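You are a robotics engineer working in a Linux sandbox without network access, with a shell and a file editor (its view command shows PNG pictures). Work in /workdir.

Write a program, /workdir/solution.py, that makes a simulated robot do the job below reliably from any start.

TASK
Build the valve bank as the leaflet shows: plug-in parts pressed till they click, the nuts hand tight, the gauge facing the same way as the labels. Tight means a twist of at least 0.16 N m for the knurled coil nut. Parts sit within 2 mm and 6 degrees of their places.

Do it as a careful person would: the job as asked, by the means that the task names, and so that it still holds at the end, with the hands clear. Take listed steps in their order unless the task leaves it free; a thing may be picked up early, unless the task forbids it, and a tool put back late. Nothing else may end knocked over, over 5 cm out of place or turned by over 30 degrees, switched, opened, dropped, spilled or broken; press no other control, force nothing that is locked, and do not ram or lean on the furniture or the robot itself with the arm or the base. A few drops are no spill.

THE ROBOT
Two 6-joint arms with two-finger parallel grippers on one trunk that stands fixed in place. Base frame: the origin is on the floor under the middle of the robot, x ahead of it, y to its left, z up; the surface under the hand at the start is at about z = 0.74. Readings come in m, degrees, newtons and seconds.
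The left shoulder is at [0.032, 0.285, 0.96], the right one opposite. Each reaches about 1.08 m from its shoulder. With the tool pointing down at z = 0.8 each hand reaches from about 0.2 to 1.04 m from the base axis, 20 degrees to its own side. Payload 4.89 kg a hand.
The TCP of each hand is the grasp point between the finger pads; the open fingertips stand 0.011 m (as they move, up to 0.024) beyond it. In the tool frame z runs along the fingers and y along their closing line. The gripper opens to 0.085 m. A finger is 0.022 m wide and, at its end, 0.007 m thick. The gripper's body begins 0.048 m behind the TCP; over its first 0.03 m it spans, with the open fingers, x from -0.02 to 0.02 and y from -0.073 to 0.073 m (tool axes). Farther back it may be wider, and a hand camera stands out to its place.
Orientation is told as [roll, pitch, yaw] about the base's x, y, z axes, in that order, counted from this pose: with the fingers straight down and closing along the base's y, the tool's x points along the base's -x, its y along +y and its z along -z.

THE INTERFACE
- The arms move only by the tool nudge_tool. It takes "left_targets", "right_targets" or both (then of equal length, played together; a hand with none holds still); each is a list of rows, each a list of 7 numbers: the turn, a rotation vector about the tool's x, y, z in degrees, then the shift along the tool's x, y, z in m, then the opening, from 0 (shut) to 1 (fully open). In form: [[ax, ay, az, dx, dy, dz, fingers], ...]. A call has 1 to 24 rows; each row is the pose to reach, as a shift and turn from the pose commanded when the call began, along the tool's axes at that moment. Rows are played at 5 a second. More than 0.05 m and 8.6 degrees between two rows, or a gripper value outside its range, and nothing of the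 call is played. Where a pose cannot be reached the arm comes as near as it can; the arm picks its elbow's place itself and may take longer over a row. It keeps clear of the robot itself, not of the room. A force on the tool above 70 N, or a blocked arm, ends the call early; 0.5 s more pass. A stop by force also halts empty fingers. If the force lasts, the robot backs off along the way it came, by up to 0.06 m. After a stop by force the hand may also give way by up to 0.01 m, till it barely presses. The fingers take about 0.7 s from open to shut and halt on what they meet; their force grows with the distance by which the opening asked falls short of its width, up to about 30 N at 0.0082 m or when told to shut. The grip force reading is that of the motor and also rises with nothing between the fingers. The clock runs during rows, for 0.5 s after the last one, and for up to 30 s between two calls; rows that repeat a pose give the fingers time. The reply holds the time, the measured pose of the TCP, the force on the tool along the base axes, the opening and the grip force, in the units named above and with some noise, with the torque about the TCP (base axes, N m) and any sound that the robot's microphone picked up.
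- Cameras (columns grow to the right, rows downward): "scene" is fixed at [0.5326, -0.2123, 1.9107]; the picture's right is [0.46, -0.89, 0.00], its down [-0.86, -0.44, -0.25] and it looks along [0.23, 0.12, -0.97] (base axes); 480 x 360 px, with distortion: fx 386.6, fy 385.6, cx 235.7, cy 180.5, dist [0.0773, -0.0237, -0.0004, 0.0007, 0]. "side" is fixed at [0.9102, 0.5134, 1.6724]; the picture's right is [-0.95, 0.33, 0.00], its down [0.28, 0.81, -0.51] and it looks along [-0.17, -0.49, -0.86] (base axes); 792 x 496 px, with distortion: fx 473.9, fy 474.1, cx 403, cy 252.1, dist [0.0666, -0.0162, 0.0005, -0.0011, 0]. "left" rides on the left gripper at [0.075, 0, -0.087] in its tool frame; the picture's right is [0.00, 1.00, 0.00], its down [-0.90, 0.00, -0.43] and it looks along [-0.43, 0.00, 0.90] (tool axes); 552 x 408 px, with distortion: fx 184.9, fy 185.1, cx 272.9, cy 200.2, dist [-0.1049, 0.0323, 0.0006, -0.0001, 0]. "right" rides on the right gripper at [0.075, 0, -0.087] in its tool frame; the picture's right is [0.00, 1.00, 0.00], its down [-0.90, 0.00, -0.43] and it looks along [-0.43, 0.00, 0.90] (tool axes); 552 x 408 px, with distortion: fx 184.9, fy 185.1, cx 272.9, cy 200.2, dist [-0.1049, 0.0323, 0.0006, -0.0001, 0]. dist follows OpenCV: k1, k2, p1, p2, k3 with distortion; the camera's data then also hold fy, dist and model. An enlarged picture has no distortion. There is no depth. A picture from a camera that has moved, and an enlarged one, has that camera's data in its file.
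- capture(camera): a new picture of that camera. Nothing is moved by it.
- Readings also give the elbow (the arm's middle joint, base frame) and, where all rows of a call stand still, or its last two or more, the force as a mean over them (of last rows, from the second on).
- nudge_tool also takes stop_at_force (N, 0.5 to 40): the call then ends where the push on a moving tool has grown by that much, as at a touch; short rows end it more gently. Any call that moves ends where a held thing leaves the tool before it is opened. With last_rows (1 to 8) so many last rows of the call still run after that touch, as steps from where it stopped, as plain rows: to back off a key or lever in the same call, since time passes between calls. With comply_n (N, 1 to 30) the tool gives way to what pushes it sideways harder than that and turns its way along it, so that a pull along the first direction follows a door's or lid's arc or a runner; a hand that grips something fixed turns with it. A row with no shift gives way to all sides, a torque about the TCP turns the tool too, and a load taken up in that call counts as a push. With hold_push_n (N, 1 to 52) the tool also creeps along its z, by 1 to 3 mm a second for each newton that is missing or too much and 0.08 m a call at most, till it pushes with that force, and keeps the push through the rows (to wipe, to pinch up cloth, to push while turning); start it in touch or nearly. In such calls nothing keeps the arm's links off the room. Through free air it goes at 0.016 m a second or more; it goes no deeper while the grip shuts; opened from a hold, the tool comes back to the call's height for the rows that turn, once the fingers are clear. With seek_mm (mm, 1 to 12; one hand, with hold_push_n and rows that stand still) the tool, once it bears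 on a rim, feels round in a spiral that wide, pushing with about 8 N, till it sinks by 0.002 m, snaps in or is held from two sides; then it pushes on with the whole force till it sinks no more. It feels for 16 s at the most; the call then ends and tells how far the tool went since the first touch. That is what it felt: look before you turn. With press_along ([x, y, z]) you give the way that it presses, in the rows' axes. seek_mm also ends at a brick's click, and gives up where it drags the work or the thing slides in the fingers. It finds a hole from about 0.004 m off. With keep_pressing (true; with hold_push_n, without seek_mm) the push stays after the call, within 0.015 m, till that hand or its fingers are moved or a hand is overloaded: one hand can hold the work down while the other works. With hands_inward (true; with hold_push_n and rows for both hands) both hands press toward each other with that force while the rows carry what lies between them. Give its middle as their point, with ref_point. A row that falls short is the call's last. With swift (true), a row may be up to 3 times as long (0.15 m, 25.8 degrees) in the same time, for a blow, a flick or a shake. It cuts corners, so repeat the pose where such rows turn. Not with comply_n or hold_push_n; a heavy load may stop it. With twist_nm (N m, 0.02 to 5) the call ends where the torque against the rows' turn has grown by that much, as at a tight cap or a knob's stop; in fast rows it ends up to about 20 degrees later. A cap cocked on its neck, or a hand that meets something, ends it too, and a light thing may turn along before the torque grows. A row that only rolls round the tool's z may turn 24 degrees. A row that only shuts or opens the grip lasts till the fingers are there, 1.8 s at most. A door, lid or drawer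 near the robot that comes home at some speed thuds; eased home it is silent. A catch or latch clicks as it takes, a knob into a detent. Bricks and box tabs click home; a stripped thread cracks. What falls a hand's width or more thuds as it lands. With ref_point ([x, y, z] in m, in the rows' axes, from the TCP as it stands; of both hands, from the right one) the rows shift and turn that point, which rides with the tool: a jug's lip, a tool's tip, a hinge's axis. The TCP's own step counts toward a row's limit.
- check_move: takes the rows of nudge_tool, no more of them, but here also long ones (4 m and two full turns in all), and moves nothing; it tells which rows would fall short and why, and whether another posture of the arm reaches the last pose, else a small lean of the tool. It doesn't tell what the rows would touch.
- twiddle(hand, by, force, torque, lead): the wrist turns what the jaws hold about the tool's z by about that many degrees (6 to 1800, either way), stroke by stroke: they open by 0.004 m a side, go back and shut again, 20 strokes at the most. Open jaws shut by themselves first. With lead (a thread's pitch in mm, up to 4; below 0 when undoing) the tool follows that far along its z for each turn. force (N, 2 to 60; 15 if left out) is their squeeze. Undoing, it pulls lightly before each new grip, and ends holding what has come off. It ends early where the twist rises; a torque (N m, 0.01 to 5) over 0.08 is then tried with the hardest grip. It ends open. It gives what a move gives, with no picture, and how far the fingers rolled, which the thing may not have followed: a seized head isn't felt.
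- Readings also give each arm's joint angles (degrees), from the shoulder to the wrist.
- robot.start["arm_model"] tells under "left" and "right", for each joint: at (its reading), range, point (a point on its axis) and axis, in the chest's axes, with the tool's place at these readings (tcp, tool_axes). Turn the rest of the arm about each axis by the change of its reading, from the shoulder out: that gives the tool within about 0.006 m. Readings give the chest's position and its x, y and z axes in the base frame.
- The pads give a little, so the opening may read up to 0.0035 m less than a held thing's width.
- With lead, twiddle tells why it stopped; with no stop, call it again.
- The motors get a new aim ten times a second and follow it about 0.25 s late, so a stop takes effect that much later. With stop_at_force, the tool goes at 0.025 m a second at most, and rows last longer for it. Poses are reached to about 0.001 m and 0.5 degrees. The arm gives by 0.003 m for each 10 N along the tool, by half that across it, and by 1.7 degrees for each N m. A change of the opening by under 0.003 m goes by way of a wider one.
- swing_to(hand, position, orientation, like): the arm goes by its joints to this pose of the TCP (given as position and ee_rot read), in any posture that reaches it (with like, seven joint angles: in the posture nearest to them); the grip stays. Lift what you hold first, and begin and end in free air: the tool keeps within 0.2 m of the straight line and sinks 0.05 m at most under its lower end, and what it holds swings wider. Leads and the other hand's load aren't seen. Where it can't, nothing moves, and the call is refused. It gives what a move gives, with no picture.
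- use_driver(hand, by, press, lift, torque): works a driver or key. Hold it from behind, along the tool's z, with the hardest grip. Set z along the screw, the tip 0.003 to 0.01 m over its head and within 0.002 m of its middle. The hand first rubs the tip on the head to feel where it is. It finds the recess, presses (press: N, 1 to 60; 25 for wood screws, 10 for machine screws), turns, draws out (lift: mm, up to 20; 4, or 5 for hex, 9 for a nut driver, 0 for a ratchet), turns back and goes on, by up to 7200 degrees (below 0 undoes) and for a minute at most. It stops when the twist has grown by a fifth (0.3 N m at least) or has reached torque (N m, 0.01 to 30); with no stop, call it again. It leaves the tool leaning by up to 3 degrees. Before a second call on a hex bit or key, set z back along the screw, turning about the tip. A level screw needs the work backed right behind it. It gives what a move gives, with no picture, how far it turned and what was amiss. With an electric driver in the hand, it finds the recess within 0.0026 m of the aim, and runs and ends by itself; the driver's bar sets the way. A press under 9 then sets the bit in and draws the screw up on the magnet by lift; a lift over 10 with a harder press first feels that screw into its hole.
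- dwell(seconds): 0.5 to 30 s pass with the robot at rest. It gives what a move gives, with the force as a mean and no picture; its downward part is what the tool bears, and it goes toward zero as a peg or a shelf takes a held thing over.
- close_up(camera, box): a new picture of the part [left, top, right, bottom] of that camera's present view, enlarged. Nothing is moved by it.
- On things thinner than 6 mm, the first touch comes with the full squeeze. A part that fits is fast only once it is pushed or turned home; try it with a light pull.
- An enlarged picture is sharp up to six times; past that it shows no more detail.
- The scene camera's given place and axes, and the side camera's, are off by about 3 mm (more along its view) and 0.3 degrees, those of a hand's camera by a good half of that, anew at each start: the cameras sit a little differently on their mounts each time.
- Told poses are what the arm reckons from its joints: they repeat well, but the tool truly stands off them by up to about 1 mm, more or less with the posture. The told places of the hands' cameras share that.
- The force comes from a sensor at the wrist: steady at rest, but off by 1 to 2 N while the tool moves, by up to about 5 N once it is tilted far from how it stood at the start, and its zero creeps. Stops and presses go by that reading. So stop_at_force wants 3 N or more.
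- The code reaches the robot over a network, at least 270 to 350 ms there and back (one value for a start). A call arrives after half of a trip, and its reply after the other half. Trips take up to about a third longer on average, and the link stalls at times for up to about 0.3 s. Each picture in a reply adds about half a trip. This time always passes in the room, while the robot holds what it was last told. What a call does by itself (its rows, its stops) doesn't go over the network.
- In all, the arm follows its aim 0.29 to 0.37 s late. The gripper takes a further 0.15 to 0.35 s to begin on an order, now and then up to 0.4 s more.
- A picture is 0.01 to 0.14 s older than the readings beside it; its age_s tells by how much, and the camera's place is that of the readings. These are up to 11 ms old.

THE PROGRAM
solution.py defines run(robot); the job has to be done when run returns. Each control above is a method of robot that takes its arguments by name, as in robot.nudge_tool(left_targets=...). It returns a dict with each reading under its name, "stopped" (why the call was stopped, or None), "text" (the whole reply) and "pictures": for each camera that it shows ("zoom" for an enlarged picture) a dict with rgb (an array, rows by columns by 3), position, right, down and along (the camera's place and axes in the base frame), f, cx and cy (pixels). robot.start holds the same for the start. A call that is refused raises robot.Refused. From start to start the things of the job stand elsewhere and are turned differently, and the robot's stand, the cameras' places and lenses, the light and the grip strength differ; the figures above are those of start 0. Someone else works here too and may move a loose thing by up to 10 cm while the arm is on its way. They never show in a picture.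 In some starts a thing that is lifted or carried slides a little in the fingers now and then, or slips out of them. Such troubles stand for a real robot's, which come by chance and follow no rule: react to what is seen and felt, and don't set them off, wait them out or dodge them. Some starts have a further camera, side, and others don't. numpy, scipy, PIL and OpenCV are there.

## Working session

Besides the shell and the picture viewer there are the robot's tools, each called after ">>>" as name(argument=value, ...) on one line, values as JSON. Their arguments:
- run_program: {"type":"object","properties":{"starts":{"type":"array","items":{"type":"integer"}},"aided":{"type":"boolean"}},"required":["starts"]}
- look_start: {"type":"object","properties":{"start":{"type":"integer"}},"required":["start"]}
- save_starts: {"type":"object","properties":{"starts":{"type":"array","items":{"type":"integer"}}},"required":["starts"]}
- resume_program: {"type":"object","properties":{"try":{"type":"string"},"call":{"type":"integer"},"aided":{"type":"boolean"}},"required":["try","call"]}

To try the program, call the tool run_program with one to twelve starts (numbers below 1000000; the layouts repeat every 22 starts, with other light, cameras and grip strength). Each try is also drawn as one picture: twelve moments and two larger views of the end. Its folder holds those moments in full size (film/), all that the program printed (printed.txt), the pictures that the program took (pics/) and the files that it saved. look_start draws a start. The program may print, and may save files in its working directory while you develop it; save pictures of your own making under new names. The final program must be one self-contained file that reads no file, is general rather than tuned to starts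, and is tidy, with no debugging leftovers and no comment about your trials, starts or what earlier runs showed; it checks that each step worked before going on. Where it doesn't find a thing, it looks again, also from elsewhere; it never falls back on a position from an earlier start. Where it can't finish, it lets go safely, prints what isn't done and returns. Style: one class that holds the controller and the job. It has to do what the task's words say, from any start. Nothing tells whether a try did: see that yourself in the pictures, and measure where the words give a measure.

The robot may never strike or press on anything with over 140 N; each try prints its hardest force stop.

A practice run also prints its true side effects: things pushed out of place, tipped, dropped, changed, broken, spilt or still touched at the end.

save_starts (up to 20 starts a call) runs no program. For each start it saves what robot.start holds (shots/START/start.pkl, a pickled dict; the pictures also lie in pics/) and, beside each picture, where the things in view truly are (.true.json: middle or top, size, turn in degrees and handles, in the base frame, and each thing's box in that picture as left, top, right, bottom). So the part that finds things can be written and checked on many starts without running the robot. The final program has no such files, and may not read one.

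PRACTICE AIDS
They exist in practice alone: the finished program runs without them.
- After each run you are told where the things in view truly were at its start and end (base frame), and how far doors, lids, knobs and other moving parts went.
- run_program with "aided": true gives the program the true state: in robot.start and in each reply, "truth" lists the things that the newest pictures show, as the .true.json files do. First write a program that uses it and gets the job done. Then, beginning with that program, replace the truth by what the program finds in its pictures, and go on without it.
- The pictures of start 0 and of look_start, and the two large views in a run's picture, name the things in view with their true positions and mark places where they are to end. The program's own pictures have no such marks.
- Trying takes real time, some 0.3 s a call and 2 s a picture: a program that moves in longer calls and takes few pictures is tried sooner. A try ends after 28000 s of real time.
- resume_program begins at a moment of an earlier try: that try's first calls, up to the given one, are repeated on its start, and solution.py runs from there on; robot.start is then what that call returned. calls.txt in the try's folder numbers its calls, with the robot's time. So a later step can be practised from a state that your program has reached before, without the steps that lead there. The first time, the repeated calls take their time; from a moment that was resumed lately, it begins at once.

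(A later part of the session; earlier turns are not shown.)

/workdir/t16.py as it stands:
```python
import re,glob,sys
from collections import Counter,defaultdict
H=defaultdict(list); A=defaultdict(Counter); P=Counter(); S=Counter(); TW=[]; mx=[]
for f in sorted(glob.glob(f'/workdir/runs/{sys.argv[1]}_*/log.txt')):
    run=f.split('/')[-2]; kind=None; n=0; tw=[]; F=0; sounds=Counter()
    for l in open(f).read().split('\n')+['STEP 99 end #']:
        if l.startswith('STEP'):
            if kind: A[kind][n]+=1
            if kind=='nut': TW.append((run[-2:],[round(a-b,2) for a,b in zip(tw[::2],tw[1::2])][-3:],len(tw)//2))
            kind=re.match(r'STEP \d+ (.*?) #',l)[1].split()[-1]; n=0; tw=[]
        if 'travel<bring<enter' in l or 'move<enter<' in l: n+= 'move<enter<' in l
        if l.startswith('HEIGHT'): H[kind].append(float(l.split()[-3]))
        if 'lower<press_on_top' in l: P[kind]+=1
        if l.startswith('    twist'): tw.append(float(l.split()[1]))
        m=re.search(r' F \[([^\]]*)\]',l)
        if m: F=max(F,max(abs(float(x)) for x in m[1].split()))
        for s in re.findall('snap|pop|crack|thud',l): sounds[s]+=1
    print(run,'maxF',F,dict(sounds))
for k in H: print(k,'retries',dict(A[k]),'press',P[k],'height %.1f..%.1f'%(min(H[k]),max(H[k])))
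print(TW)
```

```bash
cd /workdir; python3 t16.py 028 | fold -w 250; grep -h TROUBLE runs/028_*/log.txt | grep -v "Step 1, gasket" ; tail -n +105 runs/028_start78/log.txt | grep -v "travel<overlook" | cut -c1-210 | head -120
```

```text
028_start71 maxF 15.3 {'snap': 8}
028_start78 maxF 9.1 {}
028_start79 maxF 15.1 {'snap': 8}
028_start82 maxF 17.1 {'snap': 8}
028_start83 maxF 23.5 {'snap': 8}
028_start84 maxF 15.6 {'snap': 8}
028_start85 maxF 14.6 {'snap': 8}
028_start86 maxF 15.1 {'snap': 8}
028_start87 maxF 25.5 {'snap': 10, 'pop': 2}
028_start88 maxF 14.6 {'snap': 8}
028_start91 maxF 26.9 {'snap': 8}
028_start92 maxF 14.1 {'snap': 8}
gasket retries {0: 41, 3: 1, 1: 3} press 1 height -0.3..0.3
valve retries {0: 32, 1: 1} press 2 height -0.8..1.6
block retries {0: 11} press 0 height -0.1..0.4
coil retries {0: 27, 1: 6} press 1 height -0.4..1.5
nut retries {0: 32, 1: 1} press 0 height -0.4..0.6
silencer retries {0: 22} press 2 height -0.0..0.5
coupling retries {0: 11} press 0 height -0.1..1.0
gauge retries {1: 2, 0: 9} press 1 height 0.1..1.3
[('71', [0.02, 0.21, 0.25], 13), ('71', [0.21, 0.21, 0.19], 17), ('71', [0.04, 0.2, 0.25], 13), ('79', [0.02, 0.22, 0.27], 13), ('79', [0.17, 0.19, 0.15], 17), ('79', [0.02, 0.2, 0.27], 13), ('82', [0.04, 0.25, 0.26], 13), ('82', [0.01, 0.24, 0.29], 
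13), ('82', [0.27, 0.25, 0.24], 17), ('83', [0.01, 0.29, 0.25], 13), ('83', [0.02, 0.23, 0.28], 13), ('83', [0.02, 0.26, 0.26], 13), ('84', [0.21, 0.21, 0.22], 17), ('84', [0.17, 0.17, 0.15], 17), ('84', [0.19, 0.15, 0.18], 17), ('85', [0.03, 0.43, 0
.42], 18), ('85', [0.03, 0.37, 0.48], 13), ('85', [0.01, 0.45, 0.38], 13), ('86', [0.18, 0.18, 0.18], 17), ('86', [0.17, 0.13, 0.13], 17), ('86', [0.2, 0.17, 0.18], 17), ('87', [0.02, 0.25, 0.31], 13), ('87', [-0.01, 0.29, 0.3], 13), ('87', [0.02, 0.
2, 0.29], 13), ('88', [0.01, 0.34, 0.38], 13), ('88', [0.02, 0.38, 0.29], 13), ('88', [0.0, 0.41, 0.3], 13), ('91', [0.03, 0.39, 0.3], 18), ('91', [0.01, 0.39, 0.4], 13), ('91', [0.02, 0.32, 0.4], 13), ('92', [0.2, 0.19, 0.19], 17), ('92', [0.03, 0.1
9, 0.25], 13), ('92', [0.03, 0.26, 0.26], 13)]
TROUBLE #706 The valve bank is built.
TROUBLE #297 Stopped: the gasket can't be fitted
TROUBLE #301 Not done: gasket, gasket, gasket, gasket, red valve, blue valve, green valve, blanking block, coil, coil, coil, nut, nut, nut, silencer, silencer, coupling, gauge
TROUBLE #302 Step 11, coil: the coil has slipped out of the fingers
TROUBLE #713 The valve bank is built.
TROUBLE #685 The valve bank is built.
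TROUBLE #302 Step 12, nut: the nut isn't where it was
TROUBLE #701 The valve bank is built.
TROUBLE #104 Step 4, gasket: the gasket has slipped out of the fingers
TROUBLE #736 The valve bank is built.
TROUBLE #687 The valve bank is built.
TROUBLE #744 The valve bank is built.
TROUBLE #732 The valve bank is built.
TROUBLE #236 Step 9, coil: the coil isn't where it was
TROUBLE #697 The valve bank is built.
TROUBLE #770 The valve bank is built.
TROUBLE #204 Step 8, blanking block: the blanking block has slipped out of the fingers
TROUBLE #273 Step 10, coil: the coil has slipped out of the fingers
TROUBLE #325 Step 11, coil: the coil has slipped out of the fingers
TROUBLE #742 Step 18, gauge: the gauge isn't where it was
TROUBLE #789 The valve bank is built.
  #110 304s fingers<withdraw<complete r [708.4 -99.7 787.3] [ 0.1  0.  -1.4] F [-0.6 -0.4 -0.8] Tz -0.01 gap 10.0 0.1  
  #111 306s rise<withdraw<complete r [708.1 -99.7 828.6] [ 0.1  0.  -1.4] F [ 0.3 -0.5 -0.2] Tz -0.01 gap 10.0 0.0  
SEARCH #122 5 views 35s new: ['nut [-155, 267, -22] up[0.0, 0.0, 1.0] m0.79', 'nut [-224, -103, -22] up[0.0, 0.0, 1.0] m0.73', 'gasketT [-141, 84, -13] up[0.0, 0.41, 0.91] m0.70'] low: ['coil [104, 66, -13] up[
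TAKE after #122 gasketT right [709.3 -85.7 753.6] -> [850.8 -83.8 770. ] seat tilt 24>0 w54 gc0.8 slack 3.5 6.0 cost 2.75 1
  #123 356s fingers<travel<take r [788.8 -99.7 925.4] [-0.4 15.   0. ] F [-0.4  0.4  0. ] Tz 0.04 gap 60.8 0.1  
  #124 360s travel<take<advance r [709.5 -69.3 812.6] [-0.1 24.  88.2] F [ 0.4  0.2 -2.1] Tz -0.01 gap 60.8 0.0  
    fit#125 gasket 0.49 [707.5 -84.8 752.8] d [-1.9  0.7 -0.8] [5.4 0.9 0.2]
TAKE after #125 gasketT right [ 707.1 -144.5  755.7] -> [850.8 -83.8 770. ] seat tilt 19>6 w54 gc0.8 slack 3.5 3.5 cost 3.08 1
  #126 364s travel<take<advance r [ 707.  -144.6  822. ] [ 0.  18.8 89.2] F [-0.3  0.4 -1. ] Tz 0.02 gap 60.8 0.0  
    fit#127 gasket 0.43 [ 706.5 -143.4  756.4] d [-0.6  0.9  0.8] [6.1 2.  0.4]
TROUBLE #127 Step 1, gasket: the gasket isn't where it was
WITHDRAW
  #128 366s fingers<withdraw<complete r [ 706.8 -144.5  821.5] [ 0.  18.8 89.2] F [ 0.2 -0.2 -2.2] Tz -0.01 gap 60.8 0.1  
  #129 368s rise<withdraw<complete r [ 706.7 -144.6  866.1] [ 0.  18.8 89.2] F [-0.1  0.3 -1.8] Tz -0.01 gap 60.8 0.2  
SEARCH #140 5 views 22s new: ['nutT [-223, -101, -19] up[0.0, -0.03, 1.0] m0.57'] low: ['coil [104, 66, -13] up[0.0, 0.0, 1.0] m0.55', 'silencer [-191, -310, -7] up[0.0, 0.0, 1.0] m0.53', 'silencer [239, -341, 
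TAKE after #140 gasketT right [ 705.9 -197.9  755.1] -> [850.8 -83.8 770. ] seat tilt 22>0 w54 gc0.8 slack 3.5 6.0 cost 2.83 1
  #141 416s fingers<travel<take r [ 802.3 -145.2  916.3] [ 0.3 19.8 -0.1] F [-1.2 -0.8  0.4] Tz 0.02 gap 60.8 0.0  
  #142 420s travel<take<advance r [ 705.2 -198.8  821.7] [  1.  -22.5 -93.9] F [-1.1  0.3 -2. ] Tz 0.03 gap 60.8 0.0  
    fit#143 gasket 0.30 [ 707.2 -198.1  759.6] d [ 1.3 -0.3  4.5] [ 0.6 -0.2  0.1]
TROUBLE #143 Step 1, gasket: the gasket isn't where it was
WITHDRAW
  #144 422s fingers<withdraw<complete r [ 705.1 -199.1  821.8] [  1.  -22.5 -93.9] F [-0.3  0.2 -2.1] Tz 0.01 gap 60.8 0.0  
  #145 424s rise<withdraw<complete r [ 705.  -198.8  867.3] [  1.1 -22.4 -93.9] F [-0.2  0.7 -2.2] Tz -0.01 gap 60.8 0.1  
SEARCH #156 5 views 48s new: ['couplingT [-108, -166, -8] up[-0.0, 0.0, 1.0] m0.52'] low: ['coil [104, 66, -13] up[0.0, 0.0, 1.0] m0.55', 'silencer [-191, -310, -7] up[0.0, 0.0, 1.0] m0.53', 'silencer [239, -34
TAKE after #156 gasketT right [709.8 -84.1 752.5] -> [850.8 -83.8 770. ] seat tilt 23>0 w32 gc0.0 slack 5.0 6.0 cost 2.55 1
  #157 476s fingers<travel<take r [ 801.1 -198.5  917.2] [ 0.  20.  -0.1] F [-0.7 -0.5  0. ] Tz 0.04 gap 42.0 0.0  
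  #158 479s travel<take<advance r [710.1 -66.6 816.4] [-23.4  -0.9  -1.9] F [-0.3  0.2 -1.9] Tz 0.0 gap 42.0 0.1  
    fit#159 gasket 0.87 [709.9 -84.4 757.1] d [ 0.1 -0.3  4.6] [-2.1  0.7  0.1]
TAKE after #159 gasketT right [709.9 -84.4 757.1] -> [850.8 -83.8 770. ] seat tilt 25>0 w54 gc0.4 slack 6.0 6.0 cost 1.82 1
  #160 483s fingers<travel<take r [710.3 -66.8 816.3] [-23.3  -0.9  -1.9] F [-0.7  0.  -2.2] Tz 0.02 gap 66.0 0.0  
  #161 487s travel<take<advance r [710.  -75.7 819.5] [-0.5 25.4 88.2] F [-0.1 -0.2 -2.9] Tz -0.01 gap 66.0 0.1  
    fit#162 gasket 0.40 [708.1 -85.3 757. ] d [-1.7 -1.  -0.1] [3.8 1.4 0.3]
TROUBLE #162 Step 1, gasket: the gasket isn't where it was
WITHDRAW
  #163 488s fingers<withdraw<complete r [710.  -75.8 819.5] [-0.5 25.4 88.2] F [ 0.1 -0.1 -3.2] Tz -0.03 gap 66.0 0.0  
  #164 490s rise<withdraw<complete r [710.1 -75.8 864.4] [-0.6 25.3 88.2] F [ 0.1  0.2 -2.6] Tz -0.02 gap 66.0 0.0  
SEARCH #175 5 views 22s new: ['nut [-224, -104, -22] up[0.0, 0.0, 1.0] m0.89', 'gasketT [-142, 84, -13] up[-0.0, 0.41, 0.91] m0.70'] low: ['coil [104, 66, -13] up[0.0, 0.0, 1.0] m0.55', 'silencer [-191, -310, -
TAKE after #175 gasketT right [709.3 -85.9 753.5] -> [850.8 -83.8 770. ] seat tilt 24>0 w32 gc0.0 slack 3.5 6.0 cost 2.88 1
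  #176 538s fingers<travel<take r [790.4 -84.7 925.5] [-0.1 15.1 -0.3] F [-0.1 -0.8  0.6] Tz 0.02 gap 39.6 0.2  
  #177 540s travel<take<advance r [708.9 -69.  816.4] [-23.9  -0.4  -1.3] F [ 0.6  0.3 -2.7] Tz -0.04 gap 39.6 0.0  
    fit#178 gasket 0.87 [709.9 -84.2 757.4] d [0.7 1.8 3.9] [-1.7  0.3 -0.2]
TAKE after #178 gasketT right [709.9 -84.2 757.4] -> [850.8 -83.8 770. ] seat tilt 26>0 w54 gc0.4 slack 6.0 6.0 cost 1.95 1
  #179 544s fingers<travel<take r [708.9 -69.1 816.4] [-23.8  -0.4  -1.3] F [-0.3 -0.3 -1.8] Tz 0.01 gap 66.4 0.0  
  #180 548s travel<take<advance r [710.4 -75.1 820.2] [  0.5 -25.5 -91.9] F [ 0.1  0.5 -2.3] Tz -0.01 gap 66.4 0.0  
    fit#181 gasket 0.80 [710.7 -78.5 755.8] d [ 0.8  5.6 -1.6] [-0.2  0.2 -0.1]
TAKE after #181 gasketT right [710.7 -78.5 757.4] -> [850.8 -83.8 770. ] seat tilt 26>0 w54 gc0.4 slack 6.0 6.0 cost 1.86 1
  #182 551s move<settle<travel r [710.8 -70.8 819.1] [ -0.1 -25.5 -91.6] F [-0.2 -0.3 -2.2] Tz 0.0 gap 66.4 0.0  
    fit#183 gasket 0.80 [711.  -78.5 755.9] d [ 0.2  0.1 -1.5] [0.1 0.  0. ]
  #184 554s lower<take<advance r [710.9 -69.9 773.8] [ -0.2 -26.  -91.6] F [-0.3  0.3 -2.1] Tz 0.05 gap 66.4 0.1  
    fit#185 gasket 0.98 [710.6 -78.9 755.7] d [-0.4 -0.4 -0.2] [-0.9  0.1 -0.1]
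  #186 557s fingers<take<advance r [711.9 -70.  776.4] [  0.2 -25.9 -91.6] F [ 0.1 -0.9  3.1] Tz 0.03 gap 0.0 12.3  
TROUBLE #186 Step 1, gasket: the fingers haven't closed on the gasket as they should
WITHDRAW
  #187 559s fingers<withdraw<complete r [711.8 -69.7 776.8] [  0.2 -26.  -91.6] F [ 0.1  0.1 -1.3] Tz -0.03 gap 6.0 0.2  
  #188 560s rise<withdraw<complete r [710.5 -70.6 818.5] [  0.3 -25.9 -91.6] F [-0.2  0.5 -2.9] Tz -0.02 gap 6.0 0.1  
SEARCH #199 5 views 20s new: ['gasketT [-155, 23, -11] up[-0.02, 0.41, 0.91] m0.71', 'gasketT [-151, -89, -12] up[-0.01, 0.47, 0.88] m0.64', 'gasketT [-153, -32, -11] up[-0.02, 0.36, 0.93] m0.61', 'gasket [-158
TAKE after #199 gasket right [692.7 -86.7 757. ] -> [850.8 -83.8 770. ] seat tilt 0>0 w32 gc1.5 slack 6.0 6.0 cost 2.96 1
  #200 605s fingers<travel<take r [790.5 -78.6 925. ] [ 0.2 14.5  0.1] F [-0.5 -0.2  0.4] Tz 0.04 gap 44.0 0.1  
  #201 608s travel<take<advance r [692.5 -87.3 826.3] [-0.2  0.6  1.4] F [ 0.7  0.3 -0.3] Tz 0.0 gap 44.0 0.0  
    fit#202 gasket 0.34 [692.6 -89.2 756.6] d [-0.1 -2.5 -0.4] [ 0.   0.  -0.2]
TROUBLE #202 Step 1, gasket: the gasket isn't where it was
WITHDRAW
  #203 610s fingers<withdraw<complete r [692.7 -87.2 826.1] [-0.2  0.6  1.4] F [0.5 0.1 0.2] Tz -0.01 gap 44.0 0.0  
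  #204 611s rise<withdraw<complete r [692.4 -87.1 870.9] [-0.2  0.6  1.4] F [ 1.4  0.4 -0.5] Tz 0.0 gap 44.0 0.0  
SEARCH #215 5 views 20s new: ['gasketT [-158, 81, -14] up[-0.02, 0.38, 0.93] m0.69'] low: ['coil [104, 66, -13] up[0.0, 0.0, 1.0] m0.55', 'silencer [-191, -310, -7] up[0.0, 0.0, 1.0] m0.53', 'silencer [239, -34
TAKE after #215 gasketT right [ 696.9 -201.2  755.1] -> [850.8 -83.8 770. ] seat tilt 10>12 w54 gc2.9 slack 6.0 6.0 cost 4.37 1
  #216 654s fingers<travel<take r [788.5 -87.  917. ] [ 0.  20.  -0.3] F [-0.3  0.3  0.6] Tz 0.08 gap 66.4 0.0  
  #217 659s travel<take<advance r [ 696.8 -200.5  824.5] [-1.4 10.1 91.7] F [ 0.9  0.8 -0.6] Tz 0.0 gap 66.4 0.1  
    fit#218 gasket 0.54 [ 695.4 -199.6  753.7] d [-1.5  1.5 -1.4] [6.8 3.9 0.5]
TAKE after #218 gasketT right [ 695.4 -199.6  753.8] -> [850.8 -83.8 770. ] seat tilt 10>6 w54 gc2.6 slack 3.5 6.0 cost 4.26 1
  #219 662s fingers<travel<take r [ 696.7 -200.5  824.4] [-1.3 10.1 91.7] F [ 1.1  0.8 -0.8] Tz -0.02 gap 61.2 0.1  
  #220 664s travel<take<advance r [ 695.8 -184.9  817. ] [ 2.7  9.3 92.9] F [ 0.6 -0.3 -0.7] Tz -0.01 gap 61.2 0.0  
    fit#221 gasket 0.59 [ 695.7 -199.3  752.4] d [ 0.3  0.3 -1.4] [ 1.1 -1.2 -0.5]
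  #222 666s move<settle<take r [ 696.  -186.1  814.3] [ 1.5  8.5 92.2] F [ 1.1  1.1 -0.6] Tz 0.01 gap 61.2 0.1  
  #223 669s lower<take<advance r [ 696.1 -185.3  769.4] [ 1.   8.1 92.1] F [-1.2  0.1  1.8] Tz 0.01 gap 61.2 0.0  
    fit#224 gasket 0.57 [ 693.9 -198.2  752.1] d [-1.8  1.  -0.3] [ 0.7 -2.8 -1.2]
  #225 671s fingers<take<advance r [ 696.5 -185.   770.7] [ 0.6  8.3 92. ] F [1.7 0.2 2.6] Tz -0.01 gap 54.0 21.9  
    fit#226 gasket 0.57 [ 696.8 -197.8  751.1] d [ 0.2  0.2 -0.9] [ 0.6  0.1 -0.2]
SLIP (0,) gasket [-0.3 -0.2  0.8] [-0.1 -0.6  0.2]
  #227 673s rise<take<advance r [ 696.3 -185.2  814. ] [ 0.9  8.3 92.1] F [ 0.9  0.9 -1. ] Tz -0.06 gap 54.0 22.2  
  #228 676s travel<bring<enter r [850.7 -75.8 817.2] [ 0.2 -4.8 89.3] F [ 0.6  0.5 -0.2] Tz 0.03 gap 54.0 21.8  
    fit#229 gasket 0.51 [850.9 -83.9 794.5] d [ 0.1  0.1 -0.3] [-0.1  0.  -0.1]
    fit#230 manifold 0.55 [ 851.1 -170.6  769.1] d [1.2 0.2 1.1] [ 0.1 -0.   0.1]
    fit#230 manifold 0.60 [ 851.5 -172.5  770.7] d [ 2.7 -0.7  2.7] [ 0. -0.  0.]
    fit#230 manifold 0.84 [ 851.9 -173.9  771.6] d [ 1.  -2.1  3.6] [ 0.1 -0.   0.1]
  #231 679s lower<enter<install r [852.6 -79.1 807.1] [-0.3 -4.8 89.9] F [ 1.3  0.4 -0.2] Tz 0.02 gap 54.0 21.7  
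  #232 680s move<settle<enter r [852.7 -79.2 807.3] [-0.4 -4.8 89.9] F [ 0.4  0.6 -0.3] Tz -0.01 gap 54.0 21.8  
  #233 681s move<settle<enter r [852.3 -77.8 808.4] [ 0.1 -4.8 89.8] F [0.9 0.8 0.4] Tz 0.02 gap 54.0 21.3  
  #234 682s move<settle<enter r [852.1 -78.8 807.2] [-0.3 -4.8 89.4] F [ 1.3  0.4 -0.1] Tz 0.01 gap 54.0 21.2  
  #235 685s lower<feel_down<enter r [852.3 -78.7 799.9] [-0.2 -4.8 89.5] F [1.2 0.4 1.3] Tz 0.02 gap 54.0 22.0  stopped in row 10 (right hand): the force on the tool changed by as much as was asked; the command
  #236 687s lower<feel_down<enter r [852.3 -78.6 799.9] [-0.1 -4.8 90. ] F [1.1 1.7 1.2] Tz 0.01 gap 54.0 22.3  stopped in row 4 (right hand): the force on the tool changed by as much as was asked; the commande
  #237 688s move<held_fast<enter r [852.1 -78.7 801. ] [-0.2 -4.8 90. ] F [0.9 1.3 0.4] Tz 0.02 gap 54.0 21.9  
  #238 689s move<held_fast<enter r [852.2 -78.7 803. ] [-0.2 -4.8 90. ] F [0.9 0.9 0. ] Tz -0.01 gap 54.0 22.1  
  #239 690s move<held_fast<enter r [853.2 -78.7 804. ] [-0.2 -4.8 90. ] F [0.6 1.  0. ] Tz 0.0 gap 54.0 21.8  
  #240 691s move<held_fast<enter r [853.2 -78.8 805.9] [-0.2 -4.8 90. ] F [ 1.   0.5 -0.2] Tz 0.0 gap 54.0 21.6  
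FAST False
  #241 693s move<enter<install r [852.9 -78.8 819.9] [-0.1 -4.8 90. ] F [0.6 0.6 0. ] Tz -0.02 gap 54.0 21.9  
  #242 694s move<settle<travel r [850.5 -75.8 817.1] [-0.2 -4.8 89.5] F [0.3 0.8 0.4] Tz -0.01 gap 54.0 21.6  
    fit#243 gasket 0.52 [851.2 -84.  795. ] d [ 0.1  0.1 -0.3] [-0.1  0.  -0.1]
    fit#244 manifold 0.54 [ 851.4 -170.5  768.9] d [1.5 0.3 0.9] [ 0.1 -0.   0.1]
    fit#244 manifold 0.58 [ 851.7 -172.2  770.3] d [ 2.9 -0.5  2.3] [ 0.1 -0.   0. ]
    fit#244 manifold 0.79 [ 852.2 -173.7  771.5] d [ 1.3 -1.9  3.5] [ 0.  -0.   0.1]
  #245 696s lower<enter<install r [852.9 -78.4 807.8] [-0.1 -4.8 89.5] F [0.4 1.2 0.3] Tz 0.02 gap 54.0 21.7  
  #246 700s lower<feel_down<enter r [852.9 -78.6 799.7] [-0.1 -4.8 90. ] F [1.2 1.4 0.4] Tz 0.01 gap 54.0 21.8  stopped in row 11 (right hand): the force on the tool changed by as much as was asked; the command
  #247 701s lower<feel_down<enter r [852.9 -78.6 799.7] [-0.1 -4.8 90. ] F [0.9 1.8 0.6] Tz 0.01 gap 54.0 21.4  stopped in row 4 (right hand): the force on the tool changed by as much as was asked; the commande
  #248 702s move<held_fast<enter r [852.6 -78.6 800.8] [-0.2 -4.8 90. ] F [ 0.3  1.  -0.2] Tz 0.0 gap 54.0 21.6  
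  #249 704s move<held_fast<enter r [852.7 -78.8 803.1] [-0.2 -4.8 90. ] F [ 0.8  0.3 -0.1] Tz -0.01 gap 54.0 22.0  
  #250 705s move<held_fast<enter r [852.9 -78.6 804. ] [-0.2 -4.8 90. ] F [ 0.7  0.4 -0.3] Tz -0.03 gap 54.0 21.8  
  #251 706s move<held_fast<enter r [852.8 -78.4 805.9] [-0.2 -4.8 90. ] F [ 0.8 -0.2 -0.1] Tz -0.02 gap 54.0 21.6  
FAST False
  #252 707s move<enter<install r [852.4 -78.5 820.2] [-0.1 -4.8 90. ] F [ 0.5  0.3 -0.4] Tz 0.0 gap 54.0 21.8  
  #253 708s move<settle<travel r [850.9 -76.5 817.3] [-0.2 -5.3 89.5] F [ 0.6  0.6 -0.1] Tz 0.02 gap 54.0 21.7  
    fit#254 gasket 0.52 [851.6 -83.4 795.1] d [ 0.1  0.1 -0.2] [-0.2  0.  -0.1]
    fit#255 manifold 0.54 [ 851.1 -170.7  769.1] d [1.3 0.1 1.1] [ 0.1 -0.   0.1]
    fit#255 manifold 0.58 [ 851.5 -172.1  770.3] d [ 2.6 -0.3  2.3] [ 0. -0.  0.]
    fit#255 manifold 0.76 [ 851.9 -173.5  771.5] d [ 1.  -1.7  3.5] [ 0.  -0.   0.1]
  #256 711s lower<enter<install r [852.3 -77.9 807.1] [-0.1 -4.8 89.5] F [0.3 1.5 0. ] Tz 0.01 gap 54.0 21.8  
  #257 712s move<settle<enter r [852.3 -77.9 807.4] [-0.2 -4.8 89.5] F [0.3 1.5 0.2] Tz 0.02 gap 54.0 21.8  
  #258 715s lower<feel_down<enter r [852.7 -78.6 799.9] [-0.1 -4.8 90. ] F [0.3 1.6 1.5] Tz 0.03 gap 54.0 21.8  stopped in row 10 (right hand): the force on the tool changed by as much as was asked; the command
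  #259 717s lower<feel_down<enter r [852.7 -78.6 799.9] [-0.1 -4.8 90. ] F [-0.4  0.7  1.5] Tz 0.02 gap 54.0 22.0  stopped in row 4 (right hand): the force on the tool changed by as much as was asked; the comma
```

```bash
cd /workdir; grep -n "pop\|snap\|^STEP\|^HEIGHT" runs/028_start87/log.txt | cut -c1-200; for r in 83 91; do echo == $r; grep -n "press_on_top\|^STEP" runs/028_start$r/log.txt | grep -B1 press_on | cut -c1-200; done
```

```text
23:STEP 1 gasket #32 real 382s
67:HEIGHT gasket 0.1 due 0
68:STEP 2 gasket #63 real 470s
95:HEIGHT gasket -0.1 due 0
96:STEP 3 gasket #81 real 501s
128:HEIGHT gasket -0.0 due 0
129:STEP 4 gasket #101 real 540s
154:HEIGHT gasket 0.2 due 0
155:STEP 5 red valve #119 real 576s
205:HEIGHT red valve 1.4 due 1
220:  #175 332s press<press_on_top<secure r [850.3 -83.5 862.2] [ 0.3 -0.4 -0.3] F [-0.3 -0.4 12.1] Tz -0.06 gap 14.7 0.7 snap 
222:STEP 6 blue valve #176 real 711s
246:  #198 372s press<install<advance r [ 845.9 -141.1  805.9] [ -0.1 -12.1  -0.2] F [-2.5 -1.5 11.1] Tz 0.0 gap 30.0 28.0 snap 
253:HEIGHT blue valve -0.0 due 0
254:STEP 7 green valve #203 real 771s
278:  #224 413s press<install<advance r [ 847.9 -204.3  832. ] [ -0.2 -20.6  75.3] F [-2.1 -0.5 11.3] Tz 0.02 gap 10.0 27.8 snap 
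285:HEIGHT green valve -0.5 due 0
286:STEP 8 blanking block #229 real 822s
305:  #245 448s press<install<advance r [ 849.4 -256.8  797. ] [ -0.1 -11.9  89.7] F [-2.2 -0.3  5.5] Tz 0.0 gap 52.0 27.5 snap 
311:HEIGHT blanking block 0.2 due 0
312:STEP 9 coil #249 real 859s
357:HEIGHT coil 1.5 due 0
374:HEIGHT coil 0.7 due 0
375:STEP 10 coil #300 real 971s
403:HEIGHT coil 0.0 due 0
404:STEP 11 coil #323 real 1011s
432:HEIGHT coil -0.1 due 0
433:STEP 12 nut #346 real 1052s
554:HEIGHT nut 0.1 due 0
555:STEP 13 nut #434 real 1363s
668:HEIGHT nut 0.3 due 0
669:STEP 14 nut #515 real 1687s
779:HEIGHT nut -0.1 due 0
780:STEP 15 silencer #595 real 2036s
803:  #613 1343s press<install<advance r [ 870.9 -318.3  801.2] [ -0.2   0.3 -15.3] F [-1.1  0.2  5.7] Tz 0.09 gap 14.7 27.9 snap 
804:  #614 1345s fingers<let_go<install r [ 870.8 -318.3  801.1] [ -0.2   0.3 -15.5] F [-0.2  0.1  0.9] Tz -0.02 gap 26.7 0.1 pop 
808:HEIGHT silencer 0.5 due 1
815:  #622 1360s lower<press_on_top<secure r [ 871.  -317.4  824.4] [ 0.  -0.1 29.9] F [-0.7  0.   2. ] Tz -0.03 gap 0.0 22.6 snap stopped in row 24 (right hand): the force on the tool changed by as m
821:STEP 16 silencer #627 real 2103s
839:  #643 1396s lower<feel_down<enter r [ 836.7 -334.8  796.8] [  0.1  44.9 -60.3] F [ 0.3 -0.5 -1. ] Tz -0.09 gap 14.7 27.0 snap stopped in row 12 (right hand): the force on the tool changed by as m
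840:  #644 1398s fingers<let_go<install r [ 836.6 -334.5  797.9] [  0.1  44.8 -59.8] F [-0.3  0.2  0.8] Tz -0.06 gap 24.8 0.1 pop 
845:HEIGHT silencer -0.0 due 1
853:  #654 1418s lower<press_on_top<secure r [ 826.8 -317.6  824.3] [ 0.2  0.1 29.8] F [0.2 0.  2.1] Tz -0.02 gap 0.0 22.7 snap stopped in row 24 (right hand): the force on the tool changed by as much
859:STEP 17 coupling #659 real 2164s
885:  #680 1461s press<install<advance r [825.6 -24.9 804.7] [  0.    0.4 -15.3] F [-0.4 -0.5  8.7] Tz -0.02 gap 14.7 27.5 snap 
892:HEIGHT coupling 1.0 due 0
893:STEP 18 gauge #685 real 2224s
936:  #725 1543s press<install<advance l [856.4 -20.1 809. ] [-38.7 -47.4  30.4] F [0.4 0.1 5.2] Tz -0.13 gap 42.0 27.8 snap 
943:HEIGHT gauge 0.4 due 0
== 83
823:STEP 18 gauge #638 real 2123s
878:  #686 1452s fingers<travel<press_on_top r [853.2 -13.8 847.2] [-40.7 -47.6  32. ] F [ 1.9  2.7 -2. ] Tz -0.35 gap 0.0 16.5  
879:  #687 1456s travel<press_on_top<secure r [868.1 -24.8 888.9] [ 0.2 -0.1 -0.2] F [-0.1  0.4 -0.4] Tz 0.03 gap 0.0 16.6  
882:  #689 1458s move<settle<press_on_top r [868.2 -23.6 889. ] [0.  0.4 0.3] F [0.3 0.7 0. ] Tz 0.02 gap 0.0 16.5  
883:  #690 1459s move<settle<press_on_top r [867.1 -25.4 889.1] [ 0.2 -0.1 -0.2] F [ 0.3  0.5 -0.1] Tz 0.0 gap 0.0 15.8  
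884:  #691 1460s move<settle<press_on_top r [866.8 -24.1 888.1] [-0.4  0.2 -0.2] F [-0.2  0.6 -0.3] Tz 0.02 gap 0.0 16.3  
885:  #692 1466s lower<press_on_top<secure r [868.  -24.1 843.6] [ 0.2 -0.1  0.3] F [-0.1  0.1  2.1] Tz 0.02 gap 0.0 18.9 snap 
886:  #693 1468s press<press_on_top<secure r [868.  -24.1 843.5] [ 0.2 -0.1  0.3] F [-0.5  0.1  6.1] Tz 0.02 gap 0.0 18.7  
887:  #694 1469s press<press_on_top<secure r [868.  -24.1 843.5] [ 0.2 -0.2  0.3] F [-0.9  0.   7.8] Tz 0.03 gap 0.0 19.1  
888:  #695 1471s press<press_on_top<secure r [868.  -24.1 843.4] [ 0.2 -0.2  0.3] F [-1.3 -0.2  9.5] Tz 0.03 gap 0.0 18.7  
889:  #696 1472s press<press_on_top<secure r [868.  -24.1 843.4] [ 0.2 -0.2  0.3] F [-2.1 -0.5 13. ] Tz 0.02 gap 0.0 18.8  
890:  #697 1474s rise<press_on_top<secure r [867.6 -23.9 880.8] [0.2 0.  0.3] F [ 0.4  0.4 -0.9] Tz 0.01 gap 0.0 16.6  
== 91
127:STEP 5 red valve #107 real 595s
169:  #138 252s fingers<travel<press_on_top r [894.1 -27.2 874.9] [ -0.2 -26.  -44.6] F [-0.3  1.6  1. ] Tz -0.06 gap 14.1 0.0  
170:  #139 256s travel<press_on_top<secure r [899.2 -33.5 866.5] [ 0.1 -6.1 -0.2] F [ 0.2 -0.1 -0.1] Tz 0.01 gap 14.1 0.0  
174:  #141 258s move<settle<press_on_top r [899.5 -33.7 866.5] [ 0.1 -6.2 -0.2] F [-0.2 -0.2  0.2] Tz 0.01 gap 14.1 0.0  
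175:  #142 263s lower<press_on_top<secure r [900.2 -33.3 828.6] [ 0.1 -6.2  0.3] F [ 0.  -0.4  1.1] Tz 0.0 gap 14.1 0.0  stopped in row 22 (right hand): the force on the tool changed by as much as was
176:  #143 264s press<press_on_top<secure r [900.2 -33.6 828.4] [ 0.  -6.2  0.3] F [ 0.  -1.4  3.7] Tz 0.01 gap 14.1 0.0  
177:  #144 266s press<press_on_top<secure r [900.2 -34.2 828.2] [ 0.1 -6.2  0.3] F [-0.5 -1.1  5.1] Tz 0.01 gap 14.1 0.5  
178:  #145 268s press<press_on_top<secure r [900.4 -34.2 828.1] [ 0.  -5.7  0.4] F [-1.6 -1.9  7.6] Tz 0.01 gap 14.1 0.8  
179:  #146 269s press<press_on_top<secure r [900.4 -34.2 828.1] [-0.1 -5.9  0.4] F [-0.8 -1.4  8.3] Tz 0.03 gap 14.1 1.3  
180:  #147 271s press<press_on_top<secure r [900.4 -34.  828. ] [-0.2 -5.8  0.4] F [-2.3 -2.6 12.5] Tz 0.04 gap 14.1 0.4  
181:  #148 272s press<press_on_top<secure r [900.4 -34.1 828. ] [-0.1 -5.9  0.4] F [-1.2 -1.3 13.6] Tz 0.05 gap 14.1 1.1  
182:  #149 274s press<press_on_top<secure r [900.4 -34.  828. ] [-0.2 -5.8  0.5] F [-3.  -2.7 17. ] Tz 0.08 gap 14.1 0.6  
183:  #150 276s press<press_on_top<secure r [900.3 -34.1 827.9] [-0.1 -5.9  0.5] F [-2.3 -1.9 18.3] Tz 0.12 gap 14.1 0.8  
184:  #151 277s press<press_on_top<secure r [899.4 -33.9 826.4] [ 0.  -5.7  0.6] F [-5.4 -2.2 19.5] Tz 0.14 gap 14.1 0.4  
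185:  #152 279s press<press_on_top<secure r [899.3 -33.7 826.2] [-0.1 -5.7  0.7] F [-6.5 -3.3 22. ] Tz 0.18 gap 14.4 1.4  
186:  #153 280s press<press_on_top<secure r [899.2 -33.7 825.9] [-0.2 -5.7  0.7] F [-7.1 -3.9 23.6] Tz 0.2 gap 14.4 1.8  
187:  #154 282s press<press_on_top<secure r [899.4 -33.7 823.3] [-0.2 -5.8  0.6] F [-5.7 -3.5 22.7] Tz 0.16 gap 14.4 1.7  
188:  #155 283s press<press_on_top<secure r [899.6 -33.7 823.1] [-0.2 -5.7  0.6] F [-6.5 -3.9 23.8] Tz 0.13 gap 14.4 2.3  
189:  #156 285s press<press_on_top<secure r [899.9 -33.6 822.9] [-0.1 -5.8  0.6] F [-7.  -3.9 26.9] Tz 0.16 gap 14.8 2.4 snap 
190:  #157 286s rise<press_on_top<secure r [899.8 -33.1 852.2] [ 0.  -5.8  0.3] F [ 0.  -0.3  0.2] Tz -0.01 gap 14.1 0.1  
```

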